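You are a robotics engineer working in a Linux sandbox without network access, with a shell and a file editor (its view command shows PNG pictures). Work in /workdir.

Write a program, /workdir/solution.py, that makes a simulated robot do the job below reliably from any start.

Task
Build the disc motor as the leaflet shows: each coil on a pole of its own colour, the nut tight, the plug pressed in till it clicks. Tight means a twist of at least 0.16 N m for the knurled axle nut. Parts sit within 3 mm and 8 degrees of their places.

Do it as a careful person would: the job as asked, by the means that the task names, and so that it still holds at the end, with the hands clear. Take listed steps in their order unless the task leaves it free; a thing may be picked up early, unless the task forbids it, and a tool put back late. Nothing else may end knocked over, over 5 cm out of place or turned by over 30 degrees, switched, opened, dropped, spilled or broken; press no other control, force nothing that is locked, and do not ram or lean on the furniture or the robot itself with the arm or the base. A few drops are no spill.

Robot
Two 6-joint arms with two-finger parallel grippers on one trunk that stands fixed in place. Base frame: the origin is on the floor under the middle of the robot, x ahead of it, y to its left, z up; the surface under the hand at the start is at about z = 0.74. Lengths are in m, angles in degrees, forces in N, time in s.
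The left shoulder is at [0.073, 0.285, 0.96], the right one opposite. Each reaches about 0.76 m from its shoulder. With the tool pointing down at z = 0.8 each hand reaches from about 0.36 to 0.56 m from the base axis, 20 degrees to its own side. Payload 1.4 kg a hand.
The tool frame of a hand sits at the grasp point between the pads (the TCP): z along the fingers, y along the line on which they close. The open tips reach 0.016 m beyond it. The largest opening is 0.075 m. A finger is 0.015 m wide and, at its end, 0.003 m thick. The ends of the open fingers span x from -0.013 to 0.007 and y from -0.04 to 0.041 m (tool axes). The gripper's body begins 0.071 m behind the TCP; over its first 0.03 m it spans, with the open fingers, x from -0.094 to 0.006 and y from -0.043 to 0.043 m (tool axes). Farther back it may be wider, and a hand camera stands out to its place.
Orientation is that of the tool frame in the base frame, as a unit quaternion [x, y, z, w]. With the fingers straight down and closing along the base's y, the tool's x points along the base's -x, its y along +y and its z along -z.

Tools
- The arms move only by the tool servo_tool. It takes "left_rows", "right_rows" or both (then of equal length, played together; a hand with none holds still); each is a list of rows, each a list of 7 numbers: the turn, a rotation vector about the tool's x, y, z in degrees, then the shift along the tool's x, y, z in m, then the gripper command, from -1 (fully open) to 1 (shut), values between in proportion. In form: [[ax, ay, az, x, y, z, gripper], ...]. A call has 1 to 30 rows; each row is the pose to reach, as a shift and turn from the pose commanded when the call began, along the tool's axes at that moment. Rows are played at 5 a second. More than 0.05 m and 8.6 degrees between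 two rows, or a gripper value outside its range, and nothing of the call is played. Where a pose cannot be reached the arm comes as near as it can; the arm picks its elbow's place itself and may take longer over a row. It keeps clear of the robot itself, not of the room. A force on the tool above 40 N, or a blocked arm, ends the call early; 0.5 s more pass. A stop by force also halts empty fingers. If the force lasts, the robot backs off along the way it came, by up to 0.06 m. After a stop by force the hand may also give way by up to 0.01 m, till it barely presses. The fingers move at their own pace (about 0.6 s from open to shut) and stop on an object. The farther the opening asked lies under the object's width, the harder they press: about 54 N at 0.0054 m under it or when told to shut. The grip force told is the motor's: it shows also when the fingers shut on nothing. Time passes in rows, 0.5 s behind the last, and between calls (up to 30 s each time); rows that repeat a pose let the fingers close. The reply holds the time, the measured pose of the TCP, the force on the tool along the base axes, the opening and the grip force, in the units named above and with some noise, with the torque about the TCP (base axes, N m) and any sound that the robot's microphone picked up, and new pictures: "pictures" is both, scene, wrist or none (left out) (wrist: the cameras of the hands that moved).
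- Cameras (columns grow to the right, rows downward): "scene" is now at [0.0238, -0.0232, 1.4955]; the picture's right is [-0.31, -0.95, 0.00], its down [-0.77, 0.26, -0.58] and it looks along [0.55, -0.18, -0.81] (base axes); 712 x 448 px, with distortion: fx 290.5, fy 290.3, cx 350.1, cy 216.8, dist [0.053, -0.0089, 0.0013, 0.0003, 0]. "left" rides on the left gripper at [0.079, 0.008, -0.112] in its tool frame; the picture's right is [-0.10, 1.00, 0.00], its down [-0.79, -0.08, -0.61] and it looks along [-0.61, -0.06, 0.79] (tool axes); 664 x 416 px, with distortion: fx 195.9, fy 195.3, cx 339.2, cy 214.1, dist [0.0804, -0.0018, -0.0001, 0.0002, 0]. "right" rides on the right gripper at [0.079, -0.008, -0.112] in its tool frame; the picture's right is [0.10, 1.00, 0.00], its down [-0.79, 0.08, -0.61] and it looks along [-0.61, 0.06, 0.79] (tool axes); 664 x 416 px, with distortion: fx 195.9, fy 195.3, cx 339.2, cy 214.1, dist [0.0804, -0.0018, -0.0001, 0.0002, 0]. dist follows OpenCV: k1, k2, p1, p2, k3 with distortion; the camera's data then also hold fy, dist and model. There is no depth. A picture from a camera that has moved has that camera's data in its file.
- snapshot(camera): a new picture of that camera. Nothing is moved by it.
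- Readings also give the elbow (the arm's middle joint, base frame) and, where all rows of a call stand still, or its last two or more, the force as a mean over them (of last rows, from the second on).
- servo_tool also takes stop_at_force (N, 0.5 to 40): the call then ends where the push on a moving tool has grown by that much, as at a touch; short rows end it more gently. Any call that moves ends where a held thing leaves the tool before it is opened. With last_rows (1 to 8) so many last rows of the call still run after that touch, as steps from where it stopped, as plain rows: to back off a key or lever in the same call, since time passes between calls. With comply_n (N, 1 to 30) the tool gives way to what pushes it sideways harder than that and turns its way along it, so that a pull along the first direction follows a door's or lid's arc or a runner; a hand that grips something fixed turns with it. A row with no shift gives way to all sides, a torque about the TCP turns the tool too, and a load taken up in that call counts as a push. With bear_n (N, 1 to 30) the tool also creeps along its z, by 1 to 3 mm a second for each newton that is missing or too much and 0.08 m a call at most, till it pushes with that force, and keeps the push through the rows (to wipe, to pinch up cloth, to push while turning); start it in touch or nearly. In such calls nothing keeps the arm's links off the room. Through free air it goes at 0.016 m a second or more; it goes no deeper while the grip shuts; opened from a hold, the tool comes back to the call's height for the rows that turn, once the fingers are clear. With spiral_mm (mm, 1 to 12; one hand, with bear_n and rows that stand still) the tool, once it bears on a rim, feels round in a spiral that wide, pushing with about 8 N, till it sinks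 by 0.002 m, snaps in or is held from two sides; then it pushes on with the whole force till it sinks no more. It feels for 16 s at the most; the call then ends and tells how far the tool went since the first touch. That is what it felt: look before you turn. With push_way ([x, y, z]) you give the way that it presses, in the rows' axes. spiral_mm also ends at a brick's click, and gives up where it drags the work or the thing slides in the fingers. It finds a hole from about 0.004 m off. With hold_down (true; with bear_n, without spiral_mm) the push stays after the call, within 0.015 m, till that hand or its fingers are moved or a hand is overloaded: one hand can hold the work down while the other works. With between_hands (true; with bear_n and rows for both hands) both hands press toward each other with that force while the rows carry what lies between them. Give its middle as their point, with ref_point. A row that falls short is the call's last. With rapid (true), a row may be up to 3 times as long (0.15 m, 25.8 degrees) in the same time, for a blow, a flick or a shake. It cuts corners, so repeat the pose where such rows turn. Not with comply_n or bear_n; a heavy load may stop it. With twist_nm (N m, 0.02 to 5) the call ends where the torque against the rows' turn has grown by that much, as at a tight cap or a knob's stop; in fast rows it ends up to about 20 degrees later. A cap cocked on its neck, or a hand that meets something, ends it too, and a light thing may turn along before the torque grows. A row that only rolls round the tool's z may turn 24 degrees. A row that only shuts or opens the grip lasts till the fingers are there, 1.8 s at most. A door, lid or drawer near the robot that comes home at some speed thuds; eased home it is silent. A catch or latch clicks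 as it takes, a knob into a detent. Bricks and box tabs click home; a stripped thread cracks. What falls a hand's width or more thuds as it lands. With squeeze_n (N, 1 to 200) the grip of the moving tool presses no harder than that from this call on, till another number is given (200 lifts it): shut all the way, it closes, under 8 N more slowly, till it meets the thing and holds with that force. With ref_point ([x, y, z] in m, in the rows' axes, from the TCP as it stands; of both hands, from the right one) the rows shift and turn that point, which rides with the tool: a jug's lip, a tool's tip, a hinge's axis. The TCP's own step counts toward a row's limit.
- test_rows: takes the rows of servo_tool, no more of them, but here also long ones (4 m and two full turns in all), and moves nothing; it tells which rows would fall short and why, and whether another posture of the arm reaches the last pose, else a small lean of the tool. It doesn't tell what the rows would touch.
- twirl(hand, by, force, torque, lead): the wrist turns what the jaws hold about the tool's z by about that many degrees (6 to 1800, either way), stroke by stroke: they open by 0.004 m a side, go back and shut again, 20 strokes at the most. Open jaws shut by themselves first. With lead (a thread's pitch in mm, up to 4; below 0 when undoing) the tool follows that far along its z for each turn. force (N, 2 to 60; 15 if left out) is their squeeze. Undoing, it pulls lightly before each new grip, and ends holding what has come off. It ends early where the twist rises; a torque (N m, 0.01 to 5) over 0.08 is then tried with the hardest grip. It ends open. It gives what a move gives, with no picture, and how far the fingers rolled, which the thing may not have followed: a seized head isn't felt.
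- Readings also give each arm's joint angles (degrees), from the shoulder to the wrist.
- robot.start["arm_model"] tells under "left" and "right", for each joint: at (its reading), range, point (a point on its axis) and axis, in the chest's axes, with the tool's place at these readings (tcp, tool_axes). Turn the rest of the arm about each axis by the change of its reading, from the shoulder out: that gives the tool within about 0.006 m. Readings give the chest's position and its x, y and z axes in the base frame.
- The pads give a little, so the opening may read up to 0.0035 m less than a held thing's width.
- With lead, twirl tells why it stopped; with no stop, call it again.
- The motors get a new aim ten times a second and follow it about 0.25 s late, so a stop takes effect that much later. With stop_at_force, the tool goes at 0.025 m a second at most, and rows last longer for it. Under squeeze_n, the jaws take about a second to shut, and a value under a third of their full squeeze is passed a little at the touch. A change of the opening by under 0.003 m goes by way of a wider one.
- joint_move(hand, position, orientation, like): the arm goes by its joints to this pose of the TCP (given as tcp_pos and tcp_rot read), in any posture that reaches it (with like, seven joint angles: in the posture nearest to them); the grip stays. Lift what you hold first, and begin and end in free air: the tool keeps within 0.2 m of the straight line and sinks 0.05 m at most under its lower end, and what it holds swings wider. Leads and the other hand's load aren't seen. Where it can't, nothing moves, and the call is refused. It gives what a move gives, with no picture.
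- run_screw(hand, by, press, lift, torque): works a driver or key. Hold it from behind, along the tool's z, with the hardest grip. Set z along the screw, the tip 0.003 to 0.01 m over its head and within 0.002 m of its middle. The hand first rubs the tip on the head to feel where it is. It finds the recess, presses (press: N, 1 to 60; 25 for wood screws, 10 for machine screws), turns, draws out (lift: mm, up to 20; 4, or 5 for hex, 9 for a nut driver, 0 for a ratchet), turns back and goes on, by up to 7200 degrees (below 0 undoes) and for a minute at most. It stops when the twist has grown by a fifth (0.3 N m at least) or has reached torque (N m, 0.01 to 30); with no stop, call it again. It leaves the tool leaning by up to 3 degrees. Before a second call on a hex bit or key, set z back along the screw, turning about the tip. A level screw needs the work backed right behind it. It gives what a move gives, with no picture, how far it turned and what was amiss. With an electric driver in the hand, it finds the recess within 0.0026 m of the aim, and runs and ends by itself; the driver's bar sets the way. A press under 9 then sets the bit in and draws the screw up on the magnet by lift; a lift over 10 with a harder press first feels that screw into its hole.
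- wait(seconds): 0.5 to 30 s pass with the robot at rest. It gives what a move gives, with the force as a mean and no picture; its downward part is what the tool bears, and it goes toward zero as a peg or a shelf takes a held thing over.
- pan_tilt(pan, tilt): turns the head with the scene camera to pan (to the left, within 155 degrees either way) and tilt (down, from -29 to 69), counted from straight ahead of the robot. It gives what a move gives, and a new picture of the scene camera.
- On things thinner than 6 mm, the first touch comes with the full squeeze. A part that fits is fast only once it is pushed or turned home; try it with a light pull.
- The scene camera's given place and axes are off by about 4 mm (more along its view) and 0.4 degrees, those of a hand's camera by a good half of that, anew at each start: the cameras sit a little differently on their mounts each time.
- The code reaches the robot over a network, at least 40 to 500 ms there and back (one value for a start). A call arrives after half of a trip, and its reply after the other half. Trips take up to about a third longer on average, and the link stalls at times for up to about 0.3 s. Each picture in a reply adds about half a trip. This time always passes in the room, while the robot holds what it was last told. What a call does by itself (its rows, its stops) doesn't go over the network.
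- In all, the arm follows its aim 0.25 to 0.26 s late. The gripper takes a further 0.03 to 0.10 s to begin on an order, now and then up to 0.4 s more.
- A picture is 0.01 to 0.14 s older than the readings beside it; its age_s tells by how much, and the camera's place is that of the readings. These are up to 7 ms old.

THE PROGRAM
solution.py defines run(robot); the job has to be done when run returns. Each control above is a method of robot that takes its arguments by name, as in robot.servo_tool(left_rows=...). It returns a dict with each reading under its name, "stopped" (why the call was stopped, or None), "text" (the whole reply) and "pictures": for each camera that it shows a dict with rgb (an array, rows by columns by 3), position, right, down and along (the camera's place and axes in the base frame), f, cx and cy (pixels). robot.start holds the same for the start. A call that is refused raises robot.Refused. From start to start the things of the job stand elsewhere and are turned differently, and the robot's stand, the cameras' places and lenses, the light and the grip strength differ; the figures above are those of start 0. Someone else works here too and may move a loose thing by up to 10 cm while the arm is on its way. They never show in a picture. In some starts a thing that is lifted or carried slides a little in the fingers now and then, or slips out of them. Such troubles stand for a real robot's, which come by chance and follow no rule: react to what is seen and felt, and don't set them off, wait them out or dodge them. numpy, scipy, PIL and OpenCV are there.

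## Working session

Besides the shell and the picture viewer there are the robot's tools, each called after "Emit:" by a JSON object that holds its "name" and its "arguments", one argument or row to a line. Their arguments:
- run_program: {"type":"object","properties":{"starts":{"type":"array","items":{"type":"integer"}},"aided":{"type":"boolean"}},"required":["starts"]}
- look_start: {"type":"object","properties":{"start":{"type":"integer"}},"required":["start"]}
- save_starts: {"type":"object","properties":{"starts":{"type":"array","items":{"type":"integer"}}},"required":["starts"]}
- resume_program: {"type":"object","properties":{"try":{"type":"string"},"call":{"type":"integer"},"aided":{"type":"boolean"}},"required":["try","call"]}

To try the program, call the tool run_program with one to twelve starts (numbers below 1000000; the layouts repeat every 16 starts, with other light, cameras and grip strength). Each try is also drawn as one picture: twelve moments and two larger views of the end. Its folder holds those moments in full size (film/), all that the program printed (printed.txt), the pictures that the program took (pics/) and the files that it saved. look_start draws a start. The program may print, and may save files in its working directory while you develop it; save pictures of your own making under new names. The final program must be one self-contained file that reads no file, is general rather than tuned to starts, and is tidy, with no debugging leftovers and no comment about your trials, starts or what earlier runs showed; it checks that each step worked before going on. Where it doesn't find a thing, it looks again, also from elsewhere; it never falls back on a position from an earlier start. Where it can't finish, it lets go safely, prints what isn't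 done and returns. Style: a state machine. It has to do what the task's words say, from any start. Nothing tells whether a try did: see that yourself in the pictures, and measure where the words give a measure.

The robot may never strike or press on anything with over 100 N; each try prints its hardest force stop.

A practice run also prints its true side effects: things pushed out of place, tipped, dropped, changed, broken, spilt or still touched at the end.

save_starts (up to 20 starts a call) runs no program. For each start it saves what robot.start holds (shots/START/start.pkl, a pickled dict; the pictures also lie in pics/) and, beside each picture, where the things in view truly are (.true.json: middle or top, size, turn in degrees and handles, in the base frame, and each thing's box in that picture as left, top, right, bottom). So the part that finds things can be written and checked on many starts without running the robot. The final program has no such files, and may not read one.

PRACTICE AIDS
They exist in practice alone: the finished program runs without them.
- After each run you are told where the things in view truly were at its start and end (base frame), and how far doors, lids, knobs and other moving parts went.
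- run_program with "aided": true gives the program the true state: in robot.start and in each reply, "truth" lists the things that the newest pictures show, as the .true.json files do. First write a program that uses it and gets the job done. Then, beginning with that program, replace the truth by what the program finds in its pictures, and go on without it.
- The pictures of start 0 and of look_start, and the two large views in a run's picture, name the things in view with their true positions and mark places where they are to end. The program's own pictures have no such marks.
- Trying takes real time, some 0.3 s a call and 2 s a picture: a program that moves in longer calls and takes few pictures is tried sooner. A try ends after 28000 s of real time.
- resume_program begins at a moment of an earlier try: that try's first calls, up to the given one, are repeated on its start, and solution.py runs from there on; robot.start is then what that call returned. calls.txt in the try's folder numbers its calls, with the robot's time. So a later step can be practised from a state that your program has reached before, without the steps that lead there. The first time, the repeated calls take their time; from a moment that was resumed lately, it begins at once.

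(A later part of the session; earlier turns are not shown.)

```bash
cd /workdir && sed -n 420,470p src/h_job.py && cat src/f_arm.py
```

```text
        back = [arm.aim_for(pose) for pose in path[::-1]]
        arm.play([arm.command, *steps_between(arm.command, back[0]), *back[1:], back[-1]], opening=NUT.spans[0] + PICK_PLAY)
        if self.tries["strokes"] % 4 == 1 or self.rise < 1 * MM:
            if self.look_at_seat() is None:
                raise Setback("the nut is not on the axle")
        aims = [arm.aim_for(pose) for pose in path]
        stopped = arm.play([arm.command] * 2 + aims[1:] + aims[-1:], opening=0, twist_nm=TIGHT)["stopped"]
        self.rise -= THREAD_PITCH * abs(twist_between(path[0], arm.pose)[5]) / (2 * np.pi)
        return self.release if stopped else self.tighten

    def release(self):
        rise = self.sunk() + 12 * MM if self.held else 0.025
        self.rise = 0.0
        self.let_go(RELEASE_PLAY, rise)
        return self.verify

    def verify(self):
        """See that the part has come to sit where it belongs."""
        fit = self.look_at_seat()
        if fit is None or self.rise > 3 * MM:
            print("doubt", self.kind.name, self.rise)
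        self.bench.mounted.append((self.kind, self.seat.pose))
        self.steps[0].remove(self.seat)
        self.steps = [step for step in self.steps if step]
        self.tries, self.rejected = Counter(), []
        return self.survey if self.steps else self.finish

    def recover(self):
        """After a setback, free the hand and take stock."""
        self.unhand()
        return self.survey

    def finish(self):
        if self.steps:
            self.unhand()
        for arm in self.arms:
            self.park(arm)
        return self.report

    def report(self):
        left = [seat.kind.name for step in self.steps for seat in step]
        print("Not done: " + ", ".join(left) if left else "The motor is built.")


def run(robot):
    Job(robot).run()


# ---------------------------------------------------------------- the hand and the arm

WIDEST = 0.075
ANCHOR = np.array([0.0, 0.0, 9 * MM])  # the point between the pads that is put on a part's axis
# Sections of a finger in millimetres: z, the x of its back edge, and its thickness. Its front is at FRONT.
FINGER = np.array([[15.5, -5, 2.5], [8, -11, 3.7], [-6, -21, 6], [-14, -27, 8], [-34, -45, 16.5], [-50, -68, 23],
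                   [-66, -80, 24]])
FRONT = 6.9


def camera_mount(hand):
    side = 1 if hand == "left" else -1
    axes = np.array([[-0.0975 * side, 0.9952, 0], [-0.7872, -0.0768 * side, -0.612], [-0.609, -0.0597 * side, 0.791]])
    return frame(np.array([79.5, 7.7 * side, -111.8]) * MM, Rotation.from_matrix(axes.T).as_matrix())


def finger_outline(opening):
    """The edges by which the fingers show where their camera truly sits."""
    shape, half = Shape(), opening / 2 / MM
    for side in (-1, 1):
        for a, b, outward, count in (((FRONT, 2.5, 13.5), (FRONT, 5.38, -1.6), (0, side, 0), 10),
                                     ((FRONT, 7.0, -11.6), (FRONT, 22.1, -47.6), (0, side, 0), 20),
                                     ((-9.1, 0, 10.4), (-22.1, -0.16, -7.6), (0, -side, 0), 8),
                                     ((-28.1, 0.23, -15.6), (-45.1, 1.44, -33.6), (0, -side, 0), 12),
                                     ((FRONT, 0.5, 14.4), (FRONT, 1.5, 14.4), (0, 0, 1), 3)):
            shape.line(*[(x, side * (half + y), z) for x, y, z in (a, b)], outward, DARK, count)
    shape.line((FRONT, half - 30, -66.3), (FRONT, half - 15, -66.3), (0, 0, 1), DARK, 10)
    return shape


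def hand_cover(opening):
    """Corners of convex pieces that cover the hand in its own camera's picture."""
    half, pieces = opening / 2 / MM, []
    for side, sections in product((-1, 1), zip(FINGER, FINGER[1:])):
        pieces.append([(x, side * (half + y), z) for z, back, thick in sections
                       for x, y in ((FRONT, 0), (FRONT, thick), (back, 0))])
    pieces.append(list(product((FRONT, -30), (-half - 25, half + 25), (-66, -80))))
    pieces.append(list(product((FRONT + 2, -94), (-58, 58), (-74, -105))))
    pieces.append(list(product((0, -80), (-45, 45), (-100, -150))))
    return [np.array(piece, float) * MM for piece in pieces]


@lru_cache
def hand_points(opening):
    """Points on the hand in its tool frame, and for each how much room it needs beyond that."""
    half, rows = opening / 2 / MM, []
    for z in (15.5, 12, 8, 3, -3, -9, -16, -23, -30, -37, -44, -51, -58, -66):
        back, thick = (np.interp(-z, -FINGER[:, 0], FINGER[:, k]) for k in (1, 2))
        section = [(FRONT, 0), (FRONT, thick), (back, 0), (back, 0.5 * thick), ((FRONT + back) / 2, 0.8 * thick)]
        section += [(FRONT, thick / 2)] if thick > 9 else []
        rows += [(x, side * (half + y), z, min(3, (15.5 - z) / 25)) for side in (-1, 1) for x, y in section]
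    wide = max(45, half + 24)
    rows += [(x, y, z, 3) for y in np.linspace(-wide, wide, 11)
             for x, z in ((FRONT, -66), (FRONT, -84), (FRONT, -101), (-20, -71), (-94, -68), (-94, -101))]
    rows += [(x, 0, z, 12) for x, z in ((5, -118), (22, -122), (39, -124), (56, -124))]
    rows += [(85, y, -120, 20) for y in (-8, 8)]
    rows += [(-44, 0, z, 36) for z in (-120, -150, -180, -215, -250)]
    rows = np.array(rows) * MM
    return rows[:, :3], rows[:, 3]


class Misreading:
    """How far the tool truly is from its reading: a Gaussian process, taught by pictures of the motor."""

    BACKLASH = 0.11 * DEG
    SMOOTH = np.square([1.2 * MM] * 3 + [0.25 * DEG] * 3)
    PASSING = np.square([0.7 * MM] * 3 + [0.1 * DEG] * 3)

    def __init__(self, linkage):
        self.linkage = linkage
        self.samples, self.errors, self.noises = [], [], []
        self.weights, self.gain = np.zeros(0), np.zeros((0, 0))

    def sample(self, reading, lag, odometer):
        """The causes of an error at this reading, each as the twist that one standard deviation of it gives."""
        joints = self.linkage.backward(reading)
        here = self.linkage.forward(joints)
        axes = np.column_stack([twist_between(here, pose) for pose in self.linkage.forward(joints + 1e-5 * np.eye(6))]) / 1e-5
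        out = reading[:3, 3] - self.linkage.base
        load = (norm(out[:2]) - 0.5) / 0.2
        causes = [axes * 1.4 * DEG, axes[:, 1:4] * load * 0.2 * DEG, axes[:, :1] * lag * 0.4,
                  carry(out) * [0.01, 0.01, 0.004, 0.4 * DEG, 0.4 * DEG, 0.8 * DEG],
                  np.kron(np.eye(2), reading[:3, :3]) * ([1 * MM] * 3 + [0.25 * DEG] * 3),
                  np.r_[out - unit(out) * 0.55, 0, 0, 0][:, None] * 0.012]
        return np.hstack(causes), joints, odometer, -axes[:, 0] * lag

    def kernel(self, a, b):
        smooth = np.exp(-0.5 * np.sum(((a[1] - b[1]) / [0.35, 0.35, 0.6, 0.7, 0.7, 0.9]) ** 2))
        return a[0] @ b[0].T + np.diag(self.SMOOTH * smooth + self.PASSING * np.exp(-abs(a[2] - b[2]) / 0.5))

    def links(self, sample):
        return np.hstack([np.zeros((6, 0))] + [self.kernel(sample, other) for other in self.samples])

    def twist(self, sample):
        return sample[3] + self.links(sample) @ self.weights

    def doubt(self, sample):
        links = self.links(sample)
        return self.kernel(sample, sample) - links @ self.gain @ links.T

    def learn(self, sample, twist, noise):
        self.samples = self.samples[:3] + self.samples[3:][-40:] + [sample]
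        self.errors = self.errors[:3] + self.errors[3:][-40:] + [twist - sample[3]]
        self.noises = self.noises[:3] + self.noises[3:][-40:] + [noise]
        self.gain = np.linalg.inv(np.vstack([self.links(each) for each in self.samples]) + block_diag(*self.noises))
        self.weights = self.gain @ np.concatenate(self.errors)

    def joint_errors(self):
        """The share of the error that acts like fixed offsets of the joints and of the arm's base."""
        if not self.samples:
            return np.zeros(6), np.zeros(3)
        causes = np.vstack([sample[0] for sample in self.samples]).T @ self.weights
        return causes[:6] * 1.4 * DEG, causes[10:13] * [0.01, 0.01, 0.004]


class Arm:
    """One arm. Poses given to it and told by it are true ones; only aims are in terms of its readings."""

    def __init__(self, robot, hand):
        self.robot, self.hand, self.side = robot, hand, 1 if hand == "left" else -1
        self.linkage = Linkage(robot.start, hand)
        self.misreading = Misreading(self.linkage)
        self.mount, self.mount_known = camera_mount(hand), False
        self.reading = self.read(robot.start)
        self.command = self.reading
        self.lag = self.odometer = 0.0
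        self.opening, self.width = WIDEST, robot.start[hand + "_grip_width"]
        self.force = self.torque = np.zeros(3)
        self.heard, self.parked = "", False

    def read(self, reply):
        return frame(reply[self.hand + "_tcp_pos"], Rotation.from_quat(reply[self.hand + "_tcp_rot"]).as_matrix())

    def sample(self):
        return self.misreading.sample(self.reading, self.lag, self.odometer)

    @property
    def pose(self):
        return nudged(self.reading, self.misreading.twist(self.sample()))

    def aim_for(self, pose):
        """The reading at which the tool will truly have this pose."""
        start, aim = self.linkage.backward(self.reading), pose
        for _ in range(3):
            change = self.linkage.backward(aim) - start
            lag = np.clip(self.lag + change[0], -Misreading.BACKLASH, Misreading.BACKLASH)
            twist = self.misreading.twist(self.misreading.sample(aim, lag, self.odometer + norm(change)))
            aim = nudged(pose, -twist)
        return aim

    def joints(self, poses):
        """Roughly the joint readings for these true poses; the bend is below zero where they are out of reach."""
        offsets, shift = self.misreading.joint_errors()
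        joints = self.linkage.backward(frame(-shift) @ poses)
        joints[..., 2] = np.minimum(joints[..., 2] - offsets[2], joints[..., 2])
        return joints - offsets * [1, 1, 0, 1, 1, 1]

    def poses(self, joints):
        offsets, shift = self.misreading.joint_errors()
        return frame(shift) @ self.linkage.forward(joints + offsets)

    def note(self, reply, aims=()):
        """Take in a reply, following the play of the yaw joint along the aims that led there."""
        reading = self.read(reply)
        steps = np.diff(self.linkage.backward(np.array([self.reading, *aims[:-2:3], reading])), axis=0)
        for step in steps:
            self.lag = float(np.clip(self.lag + step[0], -Misreading.BACKLASH, Misreading.BACKLASH))
        self.odometer += float(np.linalg.norm(steps, axis=1).sum())
        self.reading, self.width = reading, reply[self.hand + "_grip_width"]
        self.force, self.torque = (np.array(reply[self.hand + name]) for name in ("_contact_force", "_torque"))
        self.heard += str(reply.get("heard", ""))

    def play(self, aims, opening=None, **options):
        """Move through these aims, one a row. Gives the last reply; a stop ends it."""
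        self.opening = self.opening if opening is None else opening
        self.parked = False
        grip = float(np.clip(1 - 2 * self.opening / WIDEST, -1, 1))
        for first in range(0, len(aims), 30):
            batch = aims[first:first + 30]
            rows = [[*(turn_vector(step[:3, :3]) / DEG).tolist(), *step[:3, 3].tolist(), grip]
                    for step in inverse(self.command) @ np.array(batch)]
            reply = self.robot.servo_tool(**{self.hand + "_rows": rows}, **options)
            self.note(reply, batch)
            self.command = self.reading if reply["stopped"] else batch[-1]
            if reply["stopped"]:
                break
        return reply

    def sweep(self, stops, speed=0.2):
        """Go through these joint readings, easing in and out. False if the arm was stopped."""
        self.command = self.reading
        stops = [self.linkage.backward(self.reading), *stops]
        joints = np.vstack([stops[:1]] + [np.linspace(a, b, 41)[1:] for a, b in zip(stops, stops[1:])])
        steps = np.array([twist_between(a, b) for a, b in pairwise(self.linkage.forward(joints))])
        length = np.maximum(np.linalg.norm(steps[:, :3], axis=1), np.linalg.norm(steps[:, 3:], axis=1) * 0.3)
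        length = np.r_[0, np.cumsum(length + 1e-9)]
        count = int(np.ceil(length[-1] / (speed / 5))) + 3
        pace = np.minimum(np.minimum(np.arange(1, count + 1), np.arange(count, 0, -1)) / 3 - 1 / 6, 1)
        marks = np.r_[np.cumsum(pace) / pace.sum(), 1] * length[-1]
        path = self.linkage.forward(np.column_stack([np.interp(marks, length, column) for column in joints.T]))
        return not self.play(list(path))["stopped"]

    def glide(self, aim, step=0.012, rest=1, **options):
        """Go straight from the commanded pose to this aim, by at most step a row."""
        return self.play(steps_between(self.command, aim, step) + [aim] * rest, **options)

    def move(self, pose, step=0.012, **options):
        """Go straight to a pose from free air."""
        self.command = self.reading
        return self.glide(self.aim_for(pose), step, **options)

    def settle(self, pose, across=0.8 * MM, upright=1.5 * MM):
        """Creep up on a pose until the joints' friction leaves the hand within these distances of it."""
        for _ in range(4):
            miss = twist_between(self.pose, pose)
            if norm(miss[:2]) < across and abs(miss[2]) < upright and norm(miss[3:]) < 1 * DEG:
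                return True
            self.move(nudged(pose, -0.15 * miss))
        return False

    def circle(self, radius):
        """Go once round the commanded pose, on the level."""
        middle = self.command
        self.play([shifted(middle, level(angle) * radius) for angle in np.arange(9) * np.pi / 4] + [middle] * 2)

    @property
    def trail(self):
        """How far the tool's reading lies from its command."""
        return self.reading[:3, 3] - self.command[:3, 3]

    def grip(self, opening, rows=3, **options):
        return self.play([self.command] * rows, opening, **options)

    def look(self):
        """A picture from the hand, placed by the arm's readings and with the hand itself masked."""
        view = View(self.robot.snapshot(camera=self.hand)["pictures"][self.hand])
        if not self.mount_known:
            self.find_mount(view)
        view.pose = self.mount
        for piece in hand_cover(self.width):
            view.blocked |= filled_hull(view.blocked.shape, view.project(piece))
        view.blocked = morph(view.blocked, cv2.MORPH_DILATE, 3 if self.mount_known else 8)
        view.pose = self.pose @ self.mount
        return view

    def find_mount(self, view):
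        """Learn from the outline of the empty fingers how the camera sits on the hand."""
        view.pose, shape = self.mount, finger_outline(self.width)
        spread = carry(-view.eye) @ covariance(np.eye(3), [2.5 * MM] * 3 + [0.25 * DEG] * 3) @ carry(-view.eye).T
        fits = []
        for depth in (-4 * MM, 0, 4 * MM):
            pose = frame(self.mount[:3, 2] * depth)
            pose = frame(seek(view, shape, pose, 12, on_level=False)[0][:3] @ [FRONT * MM, 0, -0.02, 1] - [FRONT * MM, 0, -0.02])
            fits.append(fit_shape(view, shape, pose, spread, reaches=(6, 5, 4, 3, 2, 1.5, 1.5), prior=np.eye(4)))
        fit = max(fits, key=lambda each: each.support)
        if fit.support > 0.75:
            self.mount, self.mount_known = inverse(fit.pose) @ self.mount, True

    @property
    def calibrated(self):
        return self.mount_known and len(self.misreading.samples) >= 3

    def sight(self, view, bench, others=()):
        """Correct the arm's idea of its pose, and the view's, by where the motor shows.

        Gives the stator's pose as this picture has it, or None. A jump that the arm cannot account for means
        that the motor has been moved.
        """
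        sample, pose = self.sample(), self.pose
        onto = carry(bench.stator[:3, 3] - pose[:3, 3])
        doubt = 4 * onto @ self.misreading.doubt(sample) @ onto.T
        reach = np.sqrt(np.trace(doubt[:3, :3])) * view.focal[0] / norm(bench.stator[:3, 3] - view.eye)
        for pixels in (float(np.clip(reach, 5, 50)), 50.0):
            start, _ = seek(view, STATOR, bench.stator, pixels, bench.riders(bench.stator) + list(others), on_level=False)
            fit = Fit(start)
            for reaches in ((8, 6, 4, 3), (2, 1.5, 1.5)) if pixels > 12 else ((4, 3), (2, 1.5, 1.5)):
                fit = fit_shape(view, STATOR, fit.pose, doubt * max(1, pixels / reach) ** 2,
                                bench.riders(fit.pose) + list(others), reaches, bench.stator)
            if fit.support > 0.6:
                break
        if fit.support < 0.6 or fit.count < 40:
            return None
        if self.calibrated and displacement(bench.stator, fit.pose) > 12 * MM:
            bench.stator = standing([*fit.pose[:2, 3], TABLE], azimuth_of(fit.pose[:3, 0]))
            return fit.pose
        noise = np.linalg.inv(fit.information + np.diag([1e2] * 6)) + covariance(np.eye(3), [0.3 * MM] * 3 + [0.1 * DEG] * 3)
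        back = np.linalg.inv(onto)
        self.misreading.learn(sample, twist_between(self.reading, bench.stator @ inverse(fit.pose) @ pose), back @ noise @ back.T)
        view.pose = self.pose @ self.mount
        return self.pose @ inverse(pose) @ fit.pose
```

```bash
cd /workdir && cat src/g_plan.py
```

```text
# ---------------------------------------------------------------- planning

PLATFORM = np.array([-0.4, -0.42, 0.0, 0.17, 0.42, 0.895])
HOVER = 55 * MM  # from this far above a grasp the hand looks at the part
TIP_ROOM = 2.5 * MM
RELAY_COST = 2.5
PICK_PLAY, RELEASE_PLAY = 14 * MM, 7 * MM  # how much wider than a part the fingers stand


class Room:
    """What a hand must keep clear of. Heights over the bench and the trays count threefold: they are well known."""

    def __init__(self, bench, without=None):
        columns = [[*apply(pose, [x, y, top]), radius] for shape, pose in bench.motor() + bench.trays
                   for x, y, radius, _, top in shape.cylinders]
        for each in bench.sightings:
            if each is not without:
                height = 0.04 if each.radius > 0.03 else min(1.7 * each.radius, 0.032)
                columns.append([*each.position[:2], bench.floor(each.position) + height, each.radius + 2 * MM])
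        self.columns = np.array(columns, np.float32)
        self.blocks = [(np.eye(4), PLATFORM, 1)]
        self.blocks += [(inverse(pose), box, 1) for shape, pose in bench.motor() for box in shape.boxes]
        self.blocks += [(inverse(pose), box, 3) for shape, pose in bench.trays for box in shape.boxes]
        self.walls = bench.walls

    def gaps(self, points, pads=0.0):
        """How far each point, grown by its pad, is from the nearest thing."""
        gaps = 3 * (points[..., 2] - TABLE - pads)
        for wall in self.walls:
            gaps = np.minimum(gaps, wall.distance(points) - pads - 4 * MM)
        for back, box, weight in self.blocks:
            x, y, z = np.moveaxis(apply(back, points), -1, 0)
            beside = np.maximum(np.maximum(box[0] - x, x - box[3]), np.maximum(box[1] - y, y - box[4]))
            gaps = np.minimum(gaps, np.maximum(beside - pads, weight * (z - box[5] - pads)))
        low = points[..., 2] - pads < self.columns[:, 2].max() + 0.04
        if low.any():
            near = points[low].astype(np.float32)[:, None]
            beside = np.hypot(near[..., 0] - self.columns[:, 0], near[..., 1] - self.columns[:, 1]) - self.columns[:, 3]
            nearest = np.maximum(beside, near[..., 2] - self.columns[:, 2]).min(1)
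            gaps[low] = np.minimum(gaps[low], nearest - np.broadcast_to(pads, low.shape)[low])
        return np.minimum(gaps, 0.04)

    def clearance(self, poses, body):
        """The least gap round a body of points and pads, at each of these poses."""
        points, pads = body
        chunks = [poses[first:first + 64] for first in range(0, len(poses), 64)]
        return np.concatenate([np.zeros(0)] + [
            self.gaps(points @ chunk[:, :3, :3].transpose(0, 2, 1) + chunk[:, None, :3, 3], pads).min(1)
            for chunk in chunks])


def laden(opening, kind, held):
    """The hand's points and pads together with those of the part in it."""
    around = np.array([level(angle) for angle in np.linspace(0, 2 * np.pi, 24, endpoint=False)])
    rings = [around * kind.radius * share + UP * kind.height * end for share in (0.5, 1) for end in (-0.5, 0.5)]
    points, pads = hand_points(opening)
    return np.vstack([points, apply(held, np.vstack(rings))]), np.r_[pads, np.zeros(4 * len(around))]


def raised(poses, shifts):
    poses = poses.copy()
    poses[..., :3, 3] += shifts
    return poses


def way_out(poses):
    """The way nearest to upward in which open fingers slide off a part."""
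    closing = poses[..., :3, 1]
    return unit(UP - closing * closing[..., 2:])


def strain(arm, poses):
    """How awkward these poses are for the arm; infinite where it cannot take them."""
    joints = arm.joints(poses)
    slack = arm.linkage.slack(joints)
    cost = (np.square(np.maximum(45 * DEG - joints[..., 2], 0) / (15 * DEG)) + np.maximum(15 * DEG - slack, 0) / (10 * DEG)
            + 0.4 * np.square(joints[..., 4:] / (60 * DEG)).sum(-1))
    return np.where((slack > 4 * DEG) & (joints[..., 2] > 10 * DEG), cost, np.inf)


def effort(arm, room, poses, opening, rise, extra=0.0):
    """The cost of working at these poses, coming from and leaving by rise; infinite where that cannot be done."""
    cost = np.maximum(strain(arm, poses), strain(arm, raised(poses, rise))) + extra
    able = np.isfinite(cost)
    clearance = room.clearance(poses[able], hand_points(opening))
    cost[able] += np.where(clearance > 0.5 * MM, 6 * MM / (np.abs(clearance) + 1 * MM), np.inf)
    return cost


def spins(kind):
    """The turns about its axis that leave a part as it was."""
    return np.array([standing((0, 0, 0), yaw) for yaw in np.arange(0, 360, 10 if kind.round else 180) * DEG])


class Grasp:
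    """A way to hold a part: the tool's pose in the part's frame, and the width between the pads."""

    def __init__(self, rotation, height, span, cost):
        self.tool, self.span, self.cost = frame(UP * height - rotation @ ANCHOR, rotation), span, cost


def side_grasps(kind, pitches=range(-60, 91, 5)):
    return [Grasp(attitude(quarter * np.pi / 2, pitch * DEG), kind.grip, span, abs(pitch - 10) / 40)
            for quarter, span in enumerate(kind.spans) for pitch in pitches]


def end_grasps(kind):
    return [Grasp(attitude(0, np.pi / 2) @ turn(UP * np.pi / 2), 0, kind.height, 1)]


class Pick:
    """How an arm takes a part: its grasp, the tool's pose, and the part's pose turned to suit the grasp."""

    def __init__(self, cost=np.inf, arm=None, grasp=None, tool=None, part=None):
        self.cost, self.arm, self.grasp, self.tool, self.part = cost, arm, grasp, tool, part
        self.goal = None

    @property
    def hover(self):
        return shifted(self.tool, way_out(self.tool) * HOVER)


def picks(arm, room, kind, pose, grasps, cants=(0,)):
    """The best pick of a resting part with each of these grasps; a cant leans the pads against its sides."""
    floor = pose[2, 3] - kind.depth(pose[:3, 2]) - (4 * MM if kind is BEARING and pose[2, 3] > TABLE + 0.018 else 0)
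    if kind.round:
        pose = pose @ standing((0, 0, 0), azimuth_of(-pose[2, :3]))
    ways = pose @ spins(kind)
    if kind.reversible:
        ways = np.concatenate([ways, ways @ frame(rotation=turn(X_AXIS * np.pi))])
    leans = np.array([frame(UP * kind.grip, turn(X_AXIS * cant)) @ frame(-UP * kind.grip) for cant in cants])
    ways = (ways[:, None] @ leans).reshape(-1, 4, 4)
    extra = np.resize(np.abs(cants) / (6 * DEG), len(ways))
    found = []
    for grasp in grasps:
        tools, opening = ways @ grasp.tool, grasp.span + PICK_PLAY
        tips = hand_points(opening)[0][:10]
        out = way_out(tools)
        lift = np.maximum(floor + TIP_ROOM - (tools[:, 2, :3] @ tips.T + tools[:, 2, 3:]).min(1), 0)
        tools = raised(tools, out * lift[:, None])
        usable = (lift < 4.5 * MM) & (out[:, 2] > 0.8)
        cost = effort(arm, room, tools, opening, out * HOVER, np.where(usable, extra + lift / (3 * MM), np.inf))
        best = cost.argmin()
        found.append(Pick(cost[best] + grasp.cost, arm, grasp, tools[best], ways[best]))
    return found


class Goal:
    """The poses at which a part may be let go, what each costs, and from how far above it is brought there.

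    seats names for each pose the seat on the motor that it serves; on the bench there is none.
    """

    def __init__(self, poses, costs, rises, seats=None):
        self.poses, self.costs, self.rises, self.seats = np.array(poses), np.array(costs), np.array(rises), seats

    def best(self, arm, room, tool, span):
        """The cost and the index of the best pose for a hand whose pose in the part's frame is tool."""
        cost = effort(arm, room, self.poses @ tool, span + RELEASE_PLAY, UP * self.rises[:, None], self.costs)
        return float(cost.min()), int(cost.argmin())


class Seat:
    """A place on the motor, in millimetres: where the part's foot ends, the top of what it goes over or into,
    and how far short of its end it may be let go to slide home."""

    def __init__(self, kind, at, foot, mouth, slides=0.0):
        self.kind = kind
        self.pose = frame(np.r_[at, foot] * MM + UP * kind.height / 2)
        self.travel, self.slides = (mouth - foot) * MM, slides * MM
        self.headroom = (AXLE_TOP + 15 - foot) * MM


def motor_goal(stator, seats):
    rows = [(stator @ shifted(seat.pose, UP * short) @ spin, short / (12 * MM), seat.headroom - short, seat)
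            for seat in seats for short in np.unique([0, seat.slides / 2, seat.slides]) for spin in spins(seat.kind)]
    return Goal(*zip(*rows))


def upright_goal(kind, spot, yaw=0.0, anyhow=False):
    """Standing on the bench; a round part that is let go leaning a little rights itself."""
    leans = range(-90, 91, 10) if anyhow else range(-20, 21, 10) if kind.round and kind is not ROTOR else [0]
    rows = []
    for spin, lean in product(spins(kind), leans):
        rotation = turn(UP * yaw) @ spin[:3, :3] @ turn(Y_AXIS * lean * DEG)
        rows.append((frame(spot + UP * kind.depth(rotation[:, 2]), rotation), abs(lean) / 6, 0.04))
    return Goal(*zip(*rows))


def lying_goal(kind, spot, azimuth):
    """Lying on the bench with its axis along this azimuth."""
    poses = [frame(spot + UP * kind.radius, turn(UP * (azimuth + flip)) @ turn(Y_AXIS * np.pi / 2)) @ spin
             for flip in (0, np.pi) for spin in spins(kind)]
    return Goal(poses, np.zeros(len(poses)), np.full(len(poses), 0.04))


def best_move(options, goal, room):
    """Of these picks, the one that brings the part to the goal most easily."""
    best = Pick()
    for pick in sorted(options, key=lambda each: each.cost):
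        if pick.cost < best.cost:
            cost = pick.cost + goal.best(pick.arm, room, pick.grasp.tool, pick.grasp.span)[0]
            if cost < best.cost:
                best = Pick(cost, pick.arm, pick.grasp, pick.tool, pick.part)
                best.goal = goal
    return best


def free_spots(bench, room, kind, arms):
    """Free places on the bench, the handiest for all of these arms first."""
    chart = bench.chart
    mat = morph(chart.bench, cv2.MORPH_ERODE, int((kind.radius + 0.04) / Chart.CELL))
    spots = chart.place(np.argwhere(mat[::5, ::5]) * 5)
    around = np.array([level(angle) * share for angle in np.arange(12) * np.pi / 6 for share in (0.3, 0.65, 1)])
    gaps = room.gaps(spots[:, None] + around * (kind.radius + 5 * MM) + UP * 9 * MM).min(1)
    cost = sum(np.square((np.linalg.norm((spots - arm.linkage.base)[:, :2], axis=1) - 0.42) / 0.1) for arm in arms)
    cost = cost + (0.027 - gaps) / 0.004
    chosen = []
    for spot in spots[gaps > 0.012][cost[gaps > 0.012].argsort()]:
        if len(chosen) < 10 and all(norm(spot - other) > 0.05 for other in chosen):
            chosen.append(spot)
    return chosen


def best_direct(bench, room, arms, seats, pose, cants=(0,)):
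    """The picks of a part that rests in this pose, and the best of them for bringing it straight to the motor."""
    kind = seats[0].kind
    options = [pick for arm in arms for pick in picks(arm, room, kind, pose, side_grasps(kind), cants)
               if np.isfinite(pick.cost)]
    return options, best_move(options, motor_goal(bench.stator, seats), room)


def best_relay(bench, room, arms, seats, options):
    """The best of these picks for standing the part on the bench, at a place from which it can go on to the motor."""
    kind, best = seats[0].kind, Pick()
    serving = min(arms, key=lambda arm: norm(apply(bench.stator, seats[0].pose[:3, 3]) - arm.linkage.base))
    for carrier in {pick.arm for pick in options}:
        own, found = [pick for pick in options if pick.arm is carrier], 0
        for spot in free_spots(bench, room, kind, {carrier, serving}):
            for yaw in azimuth_of(spot - serving.linkage.base) + np.arange(1 if kind.round else 4) * np.pi / 4:
                move = best_move(own, upright_goal(kind, spot, yaw), room)
                if move.cost + RELAY_COST < best.cost:
                    move.cost += RELAY_COST + best_direct(bench, room, arms, seats, standing(spot + UP * kind.height / 2, yaw))[1].cost
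                    best, found = min(best, move, key=lambda each: each.cost), found + np.isfinite(move.cost)
            if found >= 3:
                break
    return best


def best_turn(bench, room, arms, kind, pose, options):
    """The best pick for laying a lying part nearer to its arm, and pointing at it."""
    best = Pick()
    for arm in arms:
        own = [pick for pick in options if pick.arm is arm] + picks(arm, room, kind, pose, end_grasps(kind))
        for spot in free_spots(bench, room, kind, [arm])[:4]:
            move = best_move(own, lying_goal(kind, spot, azimuth_of(spot - arm.linkage.base)), room)
            best = min(best, move, key=lambda each: each.cost)
    return best


def plan(bench, room, arms, seats, pose):
    """How to take a part that rests in this pose; the pick has a goal where it cannot go straight to the motor."""
    kind, best = seats[0].kind, Pick()
    for cants in ((0,), np.array([-24, -16, -8, 8, 16, 24]) * DEG):
        options, direct = best_direct(bench, room, arms, seats, pose, cants)
        direct.goal = None
        best = min(best, direct, key=lambda each: each.cost)
        if best.cost > RELAY_COST + 4:
            best = min(best, best_relay(bench, room, arms, seats, options), key=lambda each: each.cost)
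        if not best.arm and kind.round and abs(pose[2, 2]) < 0.5:
            best = best_turn(bench, room, arms, kind, pose, options)
        if best.cost < 12:
            break
    return best


def stroke(arm, room, nut, tools, longest):
    """The tool's poses along the best clockwise turn of a nut, with one of these poses of the tool in its frame."""
    best, offsets = (0.0, []), np.arange(longest / 2, -longest / 2 - 1, -8) * DEG
    for tool in tools:
        outward = azimuth_of(nut[:3, 3] - arm.linkage.base) - azimuth_of(tool[:3, 2] - tool[:3, 0])
        poses = np.array([standing(nut[:3, 3], outward + offset) @ tool for offset in offsets])
        cost = effort(arm, room, poses, NUT.spans[0] + PICK_PLAY, UP * 0.03)
        easy = np.flatnonzero(cost < max(3.5, cost.min() + 1.5))
        for run in np.split(easy, np.flatnonzero(np.diff(easy) > 1) + 1) if len(easy) else ():
            best = max(best, (len(run) * np.sqrt(abs(tool[2, 2])), poses[run]), key=lambda each: each[0])
    return best[1]


def viewpoints(arm, room, target, distance, headings=(0, -30, 30)):
    """For each heading off the arm's own, the handiest pose from which its camera sees the target between open fingers."""
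    found, outward = [], azimuth_of(target - arm.linkage.base)
    sightline = np.array([-np.sin(15 * DEG), 0, np.cos(15 * DEG)])
    for heading in headings:
        rows = [(attitude(outward + heading * DEG, pitch * DEG), far) for pitch in range(-20, 60, 5)
                for far in distance + np.arange(4) * 0.04]
        poses = np.array([frame(target - axes @ (arm.mount[:3, 3] + sightline * far), axes) for axes, far in rows])
        cost = strain(arm, poses) + [(far - distance) / 0.04 - axes[2, 0] * np.sign(-axes[2, 0]) for axes, far in rows]
        cost[room.clearance(poses, hand_points(WIDEST)) < 0.025] = np.inf
        if np.isfinite(cost.min()):
            found.append(poses[cost.argmin()])
    return found


def tucked(yaw):
    return np.array([yaw, -15 * DEG, 95 * DEG, 60 * DEG, 0, 0])


def parking(arm):
    return np.array([120 * arm.side, 8, 82, 75, 0, 0]) * DEG


def route(arm, room, goal, body):
    """Joint stops that bring a body of points clear of everything to a goal pose, or None."""
    def climb(pose, height):
        steps = np.linspace(0, max(height - pose[2, 3], 0), 5)
        return list(arm.joints(np.array([shifted(pose, UP * step) for step in steps])))

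    start, best = arm.pose, (0.0, None)
    enough = min(0.02, 0.8 * room.clearance(np.array([start, goal]), body).min())
    for through_tuck, height in product((False, True), TABLE + np.array([0, 0.12, 0.16, 0.2, 0.26])):
        first, last = climb(start, height), climb(goal, height)[::-1]
        stops = first + [tucked(first[-1][0]), tucked(last[0][0])] * through_tuck + last
        joints = np.vstack([np.linspace(a, b, 2 + int(norm(b - a) / (1.5 * DEG))) for a, b in pairwise(stops)])
        if arm.linkage.slack(joints).min() > 0:
            clearance = room.clearance(arm.poses(joints), body).min()
            if clearance >= enough:
                return stops[1:]
            best = max(best, (clearance, stops[1:]), key=lambda each: each[0])
    return best[1]
```

```bash
cd /workdir && cat src/e_survey.py
```

```text
# ---------------------------------------------------------------- finding things

MINT = np.array([0.82, 1.0, 0.91], np.float32)
FLAT = np.array([10 * MM, 10 * MM, 0.01 * MM, 1e-4, 1e-4, 10 * DEG])
USUAL_AREA = {"coil": 1100, "nut": 1150, "bearing": 900, "plug": 750, "collar": 400, "spacer": 190}  # square mm


def disc(radius):
    return cv2.getStructuringElement(cv2.MORPH_ELLIPSE, (2 * radius + 1, 2 * radius + 1))


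def morph(mask, operation, radius):
    return cv2.morphologyEx(mask.astype(np.uint8), operation, disc(radius)) > 0


def largest_patch(mask):
    count, labels, stats, _ = cv2.connectedComponentsWithStats(mask.astype(np.uint8), connectivity=4)
    return labels == 1 + stats[1:, cv2.CC_STAT_AREA].argmax() if count > 1 else mask


def filled_hull(size, pixels):
    mask = np.zeros(size, np.uint8)
    if len(pixels):
        cv2.fillConvexPoly(mask, cv2.convexHull(np.rint(np.clip(pixels, -4000, 4000)).astype(np.int32)), 1)
    return mask > 0


def silhouette(view, shape, pose, grow=0.0):
    """The pixels that a shape's solids cover."""
    around = np.array([level(angle) for angle in np.linspace(0, 2 * np.pi, 20, endpoint=False)])
    solids = [np.vstack([around * (radius + grow) + [x, y, z] for z in (low, high + grow)])
              for x, y, radius, low, high in shape.cylinders]
    solids += [np.array(list(product(*zip(box[:3] - grow, box[3:] + grow)))) for box in shape.boxes]
    mask = np.zeros(view.blocked.shape, bool)
    for corners in solids:
        mask |= filled_hull(mask.shape, view.project(apply(pose, corners)))
    return mask


def tints(view):
    """Masks of the colours in a picture, judged against the bench's green."""
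    def mat_like(colours):
        red, green, blue = np.moveaxis(colours, -1, 0)
        light = colours.mean(-1) + 1e-3
        return ((np.abs((green - red) / light - 0.21) < 0.085) & (np.abs((green - blue) / light - 0.11) < 0.07)
                & (light > 0.4) & ~view.blocked)

    sample = view.smooth[::3, ::3][~view.blocked[::3, ::3]]
    sample = sample[sample[:, 1] > 0.8 * np.percentile(sample[:, 1], 70)]
    greenness = (2 * sample[:, 1] - sample[:, 0] - sample[:, 2]) / (sample.sum(1) + 1)
    reference = np.median(sample[greenness >= np.percentile(greenness, 75)], 0)
    for _ in range(2):
        colours = view.smooth * (MINT / np.maximum(reference, 1))
        mat = mat_like(colours)
        reference = np.median(view.smooth[mat], 0) if mat.any() else reference
    small = cv2.resize(np.dstack([colours[..., 1] * mat, mat]).astype(np.float32), None, fx=0.125, fy=0.125,
                       interpolation=cv2.INTER_AREA)
    small = cv2.GaussianBlur(small, (0, 0), 3)
    colours = colours / cv2.resize((small[..., 0] + 0.02) / (small[..., 1] + 0.02), tuple(view.size))[..., None]
    red, green, blue = np.moveaxis(colours, -1, 0)
    light = colours.mean(-1) + 1e-3
    plain = (np.abs(green - red) < 0.115 * light) & (green - blue < 0.05 * light) & (blue - green < 0.14 * light)
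    masks = {"mat": mat,
             "red": (red > 1.45 * green) & (red > 1.3 * blue) & (red > 0.18),
             "yellow": (green > 1.35 * blue) & (red > 0.9 * green) & (red < 1.4 * green) & (red > 0.18),
             "blue": (blue > 1.25 * green) & (blue > 1.3 * red) & (blue > 0.2),
             "black": colours.max(-1) < 0.42,
             "white": (light > 0.85) & (red > 0.95 * green) & (red > 1.02 * blue) & (green < 1.3 * blue),
             "grey": plain & (light > 0.55)}
    return {name: mask & ~view.blocked for name, mask in masks.items()}


class Sighting:
    """A patch that may be a part: its tint, its place, and the area it shows in square metres."""

    def __init__(self, tint, position, area):
        self.tint, self.position, self.area = tint, position, area
        self.radius = ROTOR.radius if tint == "disc" else float(np.sqrt(area / np.pi))


def tint_of(masks, rows, columns):
    """The first tint that has its share of these pixels."""
    needs = {"blue": 0.025, "yellow": 0.1, "red": 0.14, "black": 0.3, "white": 0.2}
    return next((tint for tint, need in needs.items() if masks[tint][rows, columns].mean() > need), "steel")


def patches(view, masks, mask, height):
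    """The patches of a mask as sightings; height(place) gives the level at which a part's middle would lie there."""
    def sighting(pixels):
        outline = cv2.convexHull(pixels.astype(np.float32))[:, 0]
        middle = pixels.mean(0)
        position = view.on_level(middle, height(view.on_level(middle, TABLE + 0.015)))
        rays = view.rays(middle + np.array([[0, 0], [1, 0], [0, 1]]))
        pixel = norm(np.cross(rays[1] - rays[0], rays[2] - rays[0])) * norm(position - view.eye) ** 2
        return Sighting(tint_of(masks, pixels[:, 1], pixels[:, 0]), position, cv2.contourArea(outline) * pixel)

    mask = morph(morph(mask, cv2.MORPH_CLOSE, 1), cv2.MORPH_OPEN, 1)
    count, labels = cv2.connectedComponents(mask.astype(np.uint8), connectivity=4)
    found = []
    for label in range(1, count):
        pixels = np.argwhere(labels == label)[:, ::-1]
        whole = sighting(pixels)
        if 1800 * MM ** 2 < whole.area < 3200 * MM ** 2 and whole.tint in CUES:
            along = (pixels - pixels.mean(0)) @ np.linalg.eigh(np.cov(pixels.T))[1][:, 1]
            found += [sighting(pixels[along < 0]), sighting(pixels[along >= 0])]
        else:
            found.append(whole)
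    return [each for each in found if each.area > (70 if each.tint == "black" else 150) * MM ** 2]


class Wall:
    """An upright or leaning board: the middle of its foot, the level way into it, its half width and its lean."""

    def __init__(self, foot, inward, half_width, lean=0.0):
        self.foot, self.inward, self.half_width = foot, inward, half_width
        self.normal = UP * np.sin(lean) - inward * np.cos(lean)

    def distance(self, points):
        ahead = (points - self.foot) @ self.normal
        beside = np.abs((points - self.foot) @ np.cross(UP, self.inward)) - self.half_width
        return np.where(beside > 0, np.hypot(beside, np.maximum(ahead, 0)), np.maximum(ahead, beside))


class Chart:
    """The bench as one picture shows it from above."""

    CELL = 4 * MM
    CORNER = np.array([0.06, -1.0])
    SIZE = (270, 500)

    def __init__(self, view):
        self.view, self.masks = view, tints(view)
        self.points = self.place(np.moveaxis(np.indices(self.SIZE), 0, -1), TABLE + TRAY_TOP * MM)
        self.pixels = view.project(self.points)
        self.seen = view.shows(self.pixels) & ((self.points - view.eye) @ view.pose[:3, 2] > 0.02)
        mat = morph(self.layer(self.masks["mat"]) > 0.5, cv2.MORPH_OPEN, 1)
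        self.mat = largest_patch(morph(mat, cv2.MORPH_CLOSE, 1))
        self.bench = filled_hull(self.SIZE, np.argwhere(self.mat)[:, ::-1])

    def place(self, cells, height=TABLE):
        level_part = self.CORNER + np.asarray(cells) * self.CELL
        return np.concatenate([level_part, np.full(level_part.shape[:-1] + (1,), height)], -1)

    def cell(self, points):
        cells = np.rint((np.asarray(points)[..., :2] - self.CORNER) / self.CELL).astype(int)
        return tuple(np.moveaxis(np.clip(cells, 0, np.subtract(self.SIZE, 1)), -1, 0))

    def layer(self, mask):
        return self.view.sample(self.pixels, mask.astype(np.float32)) * self.seen

    def within(self, margin):
        """The pixels of the bench top, less a margin in cells."""
        bench = morph(self.bench, cv2.MORPH_ERODE if margin > 0 else cv2.MORPH_DILATE, abs(margin))
        return filled_hull(self.view.blocked.shape, self.pixels[bench & self.seen])

    def match(self, evidence, inside, reach, yaws):
        """The pose at which an outline holds the most evidence and has the least around it, and its score."""
        line = np.arange(-round(reach / self.CELL) - 4, round(reach / self.CELL) + 5) * self.CELL
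        offsets = np.stack([*np.meshgrid(line, line, indexing="ij"), np.zeros((len(line),) * 2)], -1)
        best = (-np.inf, None)
        for yaw in yaws:
            body = inside(offsets @ turn(UP * yaw))
            rim = morph(body, cv2.MORPH_DILATE, 3) & ~body
            score = cv2.filter2D(evidence.astype(np.float32), -1, (body / body.sum() - rim / rim.sum()).astype(np.float32))
            score[~self.bench] = -1
            if score.max() > best[0]:
                best = (float(score.max()), standing(self.place(np.unravel_index(score.argmax(), self.SIZE)), yaw))
        return best

    def find_plate(self, evidence, shape, period):
        """The best pose for the lowest box of a shape."""
        box = shape.boxes[0]
        half = (box[3:5] - box[:2]) / 2
        return self.match(evidence, lambda p: (np.abs(p[..., :2]) <= half).all(-1), norm(half),
                          np.arange(0, period, 5 * DEG))

    def find_stator(self, riders, before=None):
        """The stator's fit, where it was before or else anywhere; riders(pose) gives the parts that it carries."""
        if before is not None:
            fit = fit_shape(self.view, STATOR, before, FLAT, riders(before), (2, 1.5, 1.5))
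            if fit.support > 0.62:
                return fit
        evidence = self.layer(~(self.masks["mat"] | self.masks["grey"] | self.masks["white"]))
        evidence = morph(evidence > 0.5, cv2.MORPH_CLOSE, 3) & self.bench
        _, middle = self.find_plate(evidence, STATOR, np.pi)
        fits = []
        for yaw in np.arange(4) * np.pi / 2:
            pose = middle @ standing((0, 0, 0), yaw) @ frame(-(STATOR.boxes[0, :3] + STATOR.boxes[0, 3:]) / 2 * [1, 1, 0])
            pose, _ = seek(self.view, STATOR, pose, 6, riders(pose))
            fits.append(fit_shape(self.view, STATOR, pose, FLAT, riders(pose), (4, 3, 2, 2, 1.5, 1.5)))
        return max(fits, key=lambda fit: fit.support)

    def find_trays(self, covered):
        """The trays as pairs of shape and pose."""
        grey, trays = self.layer(self.masks["grey"] & ~covered) * self.bench, []
        for shape, period in ((COIL_TRAY, np.pi / 2), (PARTS_TRAY, np.pi)):
            score, pose = self.find_plate(grey, shape, period)
            if score > 0.5:
                pose = fit_shape(self.view, shape, pose, FLAT, reaches=(2.5, 2, 1.5)).pose
                grey *= 1 - self.layer(silhouette(self.view, shape, pose, 4 * MM))
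                trays.append((shape, pose))
        return trays

    def find_disc(self, covered):
        evidence = self.layer((self.masks["grey"] | self.masks["white"]) & ~covered) * self.bench
        score, pose = self.match(evidence, lambda p: np.hypot(p[..., 0], p[..., 1]) <= ROTOR.radius, ROTOR.radius, [0])
        return [Sighting("disc", pose[:3, 3] + UP * ROTOR.height / 2, np.pi * ROTOR.radius ** 2)] if score > 0.5 else []

    def find_walls(self):
        """The leaflet, by the foot of its white sheet, and the board behind the bench."""
        sheet = largest_patch(morph(self.masks["white"] & self.within(5), cv2.MORPH_CLOSE, 1))
        if sheet.sum() < 1000:
            return []
        outline = cv2.approxPolyDP(cv2.convexHull(np.argwhere(sheet)[:, ::-1].astype(np.float32)), 3, True)[:, 0]
        corners = self.view.on_level(outline, TABLE)
        edges = list(zip(corners, np.roll(corners, -1, 0)))
        a, b = min((edge for edge in edges if norm(edge[1] - edge[0]) > 0.25), default=edges[0],
                   key=lambda edge: norm((edge[0] + edge[1]) / 2 - self.view.eye))
        inward = unit(np.cross(UP, b - a))
        inward *= np.sign(inward @ (a - self.view.eye))
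        box = self.place(cv2.boxPoints(cv2.minAreaRect(np.argwhere(self.mat).astype(np.float32))))
        middles = (box + np.roll(box, -1, 0)) / 2
        ways = unit(middles - box.mean(0))
        back = (ways @ inward).argmax()
        return [Wall((a + b) / 2, inward, norm(b - a) / 2 + 0.005, 22 * DEG), Wall(middles[back], ways[back], 0.8)]


def likeness(view, kind, position, reach=3.0):
    """How well an upright part near this place answers the picture, from 0 to 1."""
    trace = Trace(view, kind.shape, frame(position))
    return trace.best_shift(view, reach, 0.75)[1] if len(trace) > 8 else 0.0


class Bench:
    """What is known of the bench: the motor and what it carries, the trays, the walls and the loose things."""

    def __init__(self):
        self.stator = self.surveyed = None
        self.moved = False
        self.mounted = []
        self.trays, self.walls, self.sightings = [], [], []
        self.chart = None

    def riders(self, stator):
        """The mounted parts as pairs of shape and pose, with the stator in this pose."""
        return [(kind.shape, stator @ seat) for kind, seat in self.mounted]

    def motor(self):
        return [(STATOR, self.stator)] + self.riders(self.stator)

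    def floor(self, position):
        """The height of the tray or bench top at this place."""
        on_tray = any((np.abs(apply(inverse(pose), position)[:2]) < shape.boxes[0, 3:5]).all()
                      for shape, pose in self.trays)
        return TABLE + on_tray * TRAY_TOP * MM

    def survey(self, view):
        """Bring everything up to date from a view of the whole bench; False if it shows no motor."""
        chart = Chart(view)
        fit = chart.find_stator(self.riders, self.surveyed)
        if fit.support < 0.5:
            return False
        change = np.inf if self.surveyed is None else displacement(self.surveyed, fit.pose)
        if change > 1.5 * MM:
            self.surveyed = fit.pose
        self.stator, self.moved = self.surveyed, change > 5 * MM
        self.chart, self.walls = chart, self.walls or chart.find_walls()
        covered = self.cover(view, chart.find_disc(self.cover(view)))
        self.trays = [(shape, self.facing(view, shape, pose)) for shape, pose in chart.find_trays(covered)]
        self.sightings = self.scan(chart)
        return True

    def glance(self, view):
        """Add the loose things that only this further view shows."""
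        self.sightings += [new for new in self.scan(Chart(view))
                           if all(new.tint != old.tint or norm(new.position - old.position) > 0.02 for old in self.sightings)]

    def cover(self, view, discs=()):
        """The pixels of the motor and of these discs."""
        return np.any([silhouette(view, shape, pose, 3 * MM) for shape, pose in self.motor()]
                      + [silhouette(view, ROTOR.shape, frame(each.position), 8 * MM) for each in discs], 0)

    def candidates(self, kind):
        """The sightings that may be a part of this kind, the likeliest first."""
        def doubt(sighting):
            usual = np.pi * kind.radius ** 2 if kind is ROTOR else USUAL_AREA[kind.name.split()[-1]] * MM ** 2
            tint = 0 if sighting.tint == kind.tint else 2 if {sighting.tint, kind.tint} & {"steel"} else 9
            if kind is COLLAR and sighting.tint in ("white", "black"):
                tint = 2
            if sighting.tint == "red" and kind.tint == "red":
                nut = likeness(self.chart.view, NUT, sighting.position - UP * 3 * MM)
                coil = likeness(self.chart.view, COILS["red"], sighting.position)
                tint = np.clip(12 * (nut - coil - 0.07) * (-1 if kind is NUT else 1), -0.5, 1.5) + 0.5
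            return tint + 3 * max(abs(np.log(sighting.area / usual)) - 0.25, 0)

        return [each for each in sorted(self.sightings, key=doubt) if doubt(each) < 4]

    def scan(self, chart):
        view = chart.view
        found = chart.find_disc(self.cover(view))
        covered = self.cover(view, found)
        masks, ground = chart.masks, chart.masks["mat"].copy()
        coloured = np.any([masks[tint] for tint in CUES], 0)
        marked = coloured | masks["black"] | masks["white"]
        for shape, pose in self.trays:
            tray = silhouette(view, shape, pose, 4 * MM)
            ground |= tray & (masks["grey"] | self.tray_lines(view, shape, pose) & ~marked)
            for at in BEARING_PEGS if shape is PARTS_TRAY else ():
                home = apply(pose, np.r_[at, PEG_TOP] * MM) + UP * BEARING.height / 2
                if likeness(view, BEARING, home) > 0.25:
                    found.append(Sighting("steel", home, 850 * MM ** 2))
                    covered |= silhouette(view, BEARING.shape, frame(home), 4 * MM)
        ground |= self.behind_walls(view, -0.012) & ~coloured
        loose = chart.within(1) & ~(ground | covered | self.behind_walls(view, 0.025) | view.blocked)
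        near_colour = morph(coloured & loose, cv2.MORPH_DILATE, 3)
        for mask in (loose & near_colour, loose & ~near_colour):
            found += [new for new in patches(view, masks, mask, lambda place: self.floor(place) + 0.011)
                      if all(norm(new.position - old.position) > old.radius + 3 * MM for old in found)]
        return [each for each in found if each.tint == "disc" or each.tint == "blue" or each.area < 3000 * MM ** 2]

    def facing(self, view, shape, pose):
        """A tray's pose with its ends the right way round: as before, or else by where the bearings are."""
        ways = [pose, pose @ standing((0, 0, 0), np.pi)]
        before = [old for old_shape, old in self.trays if old_shape is shape]
        if before:
            return max(ways, key=lambda way: way[:3, 0] @ before[0][:3, 0])
        return max(ways, key=lambda way: sum(likeness(view, BEARING, apply(way, np.r_[at, PEG_TOP + 5] * MM))
                                             for at in BEARING_PEGS))

    def behind_walls(self, view, depth):
        mask = np.zeros(view.blocked.shape, bool)
        for wall in self.walls:
            along = np.cross(UP, wall.inward) * (wall.half_width + 0.01)
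            rise = unit(np.cross(wall.normal, along))
            foot = [wall.foot + wall.inward * depth + along * step for step in np.linspace(-1, 1, 9)]
            mask |= filled_hull(mask.shape, view.project(np.vstack([foot, foot + 0.3 * rise * np.sign(rise[2])])))
        return mask

    @staticmethod
    def tray_lines(view, shape, pose):
        """The pixels of a tray's rim and pegs."""
        pegs = Shape()
        pegs.cylinders, pegs.boxes = shape.cylinders, shape.boxes[1:]
        return silhouette(view, pegs, pose, 3 * MM) | ~morph(silhouette(view, shape, pose), cv2.MORPH_ERODE, 4)


def seek(view, shape, pose, reach, others=(), masked=True, on_level=True):
    """The pose moved to where its edges lie best within reach pixels, and its score."""
    trace = Trace(view, shape, pose, others, False)
    if len(trace) < 8:
        return pose, 0.0
    shift, score = trace.best_shift(view, reach, max(1.0, reach / 14), masked)
    middle = trace.points.mean(0)
    pixel = view.project(middle)
    if on_level:
        return shifted(pose, view.on_level(pixel + shift, middle[2]) - middle), score
    about = frame(view.eye)
    return about @ frame(rotation=swing(view.rays(pixel), view.rays(pixel + shift))) @ inverse(about) @ pose, score


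def resting_ways(kind):
    """Rotations in which a part may rest, each with how far its tilt is in doubt."""
    ways = [(turn(UP * yaw), 1.5 * DEG) for yaw in (np.arange(0, np.pi, 12 * DEG) if not kind.round else [0])]
    if kind.round and kind is not ROTOR:
        ways += [(turn(level(way) * 27 * DEG), 12 * DEG) for way in np.arange(8) * np.pi / 4]
        ways += [(turn(level(way) * np.pi / 2), 12 * DEG) for way in np.arange(10) * np.pi / 10]
    return ways


def agreement(view, masks, kind, fit):
    """A fit's support, less what the colours inside and around its outline say against it."""
    body = silhouette(view, kind.shape, fit.pose)
    inside = morph(body, cv2.MORPH_ERODE, 1) & ~view.blocked
    if inside.sum() < 30:
        return 0.0
    band = morph(body, cv2.MORPH_DILATE, 5) & ~morph(body, cv2.MORPH_DILATE, 1)
    score = fit.support - masks["mat"][inside].mean()
    tint = tint_of(masks, *np.nonzero(inside))
    if kind.tint in masks:
        score -= masks[kind.tint][band].mean() + (masks[kind.tint][inside].mean() < 0.12)
    if tint in CUES and tint != kind.tint and masks[tint][inside].mean() > 0.3:
        score -= 1
    return float(score)


def locate(view, kind, place, floor, reach=0.03):
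    """The pose of a part that rests near this place, with how well it agrees with the picture."""
    masks, tries = tints(view), []
    pixels = float(np.clip(0.8 * reach * view.focal[0] / norm(place - view.eye), 8, 42))
    for rotation, doubt in resting_ways(kind):
        pose = frame([*place[:2], floor + kind.depth(rotation[:, 2])], rotation)
        pose, score = seek(view, kind.shape, pose, pixels)
        tries.append((score + 0.1 * (doubt < 5 * DEG), doubt, pose))
    best = (-np.inf, None)
    for _, doubt, pose in sorted(tries, key=lambda each: -each[0])[:6]:
        pose, _ = seek(view, kind.shape, pose, 8)
        spread = [0.012, 0.012, 0.006, doubt, doubt, 15 * DEG]
        fit = fit_shape(view, kind.shape, pose, spread, reaches=(5, 4, 3, 2, 1.5, 1.5))
        score = agreement(view, masks, kind, fit) + 0.06 * (doubt < 5 * DEG)
        best = max(best, (score, fit.pose), key=lambda each: each[0])
    return best[1], best[0]
```

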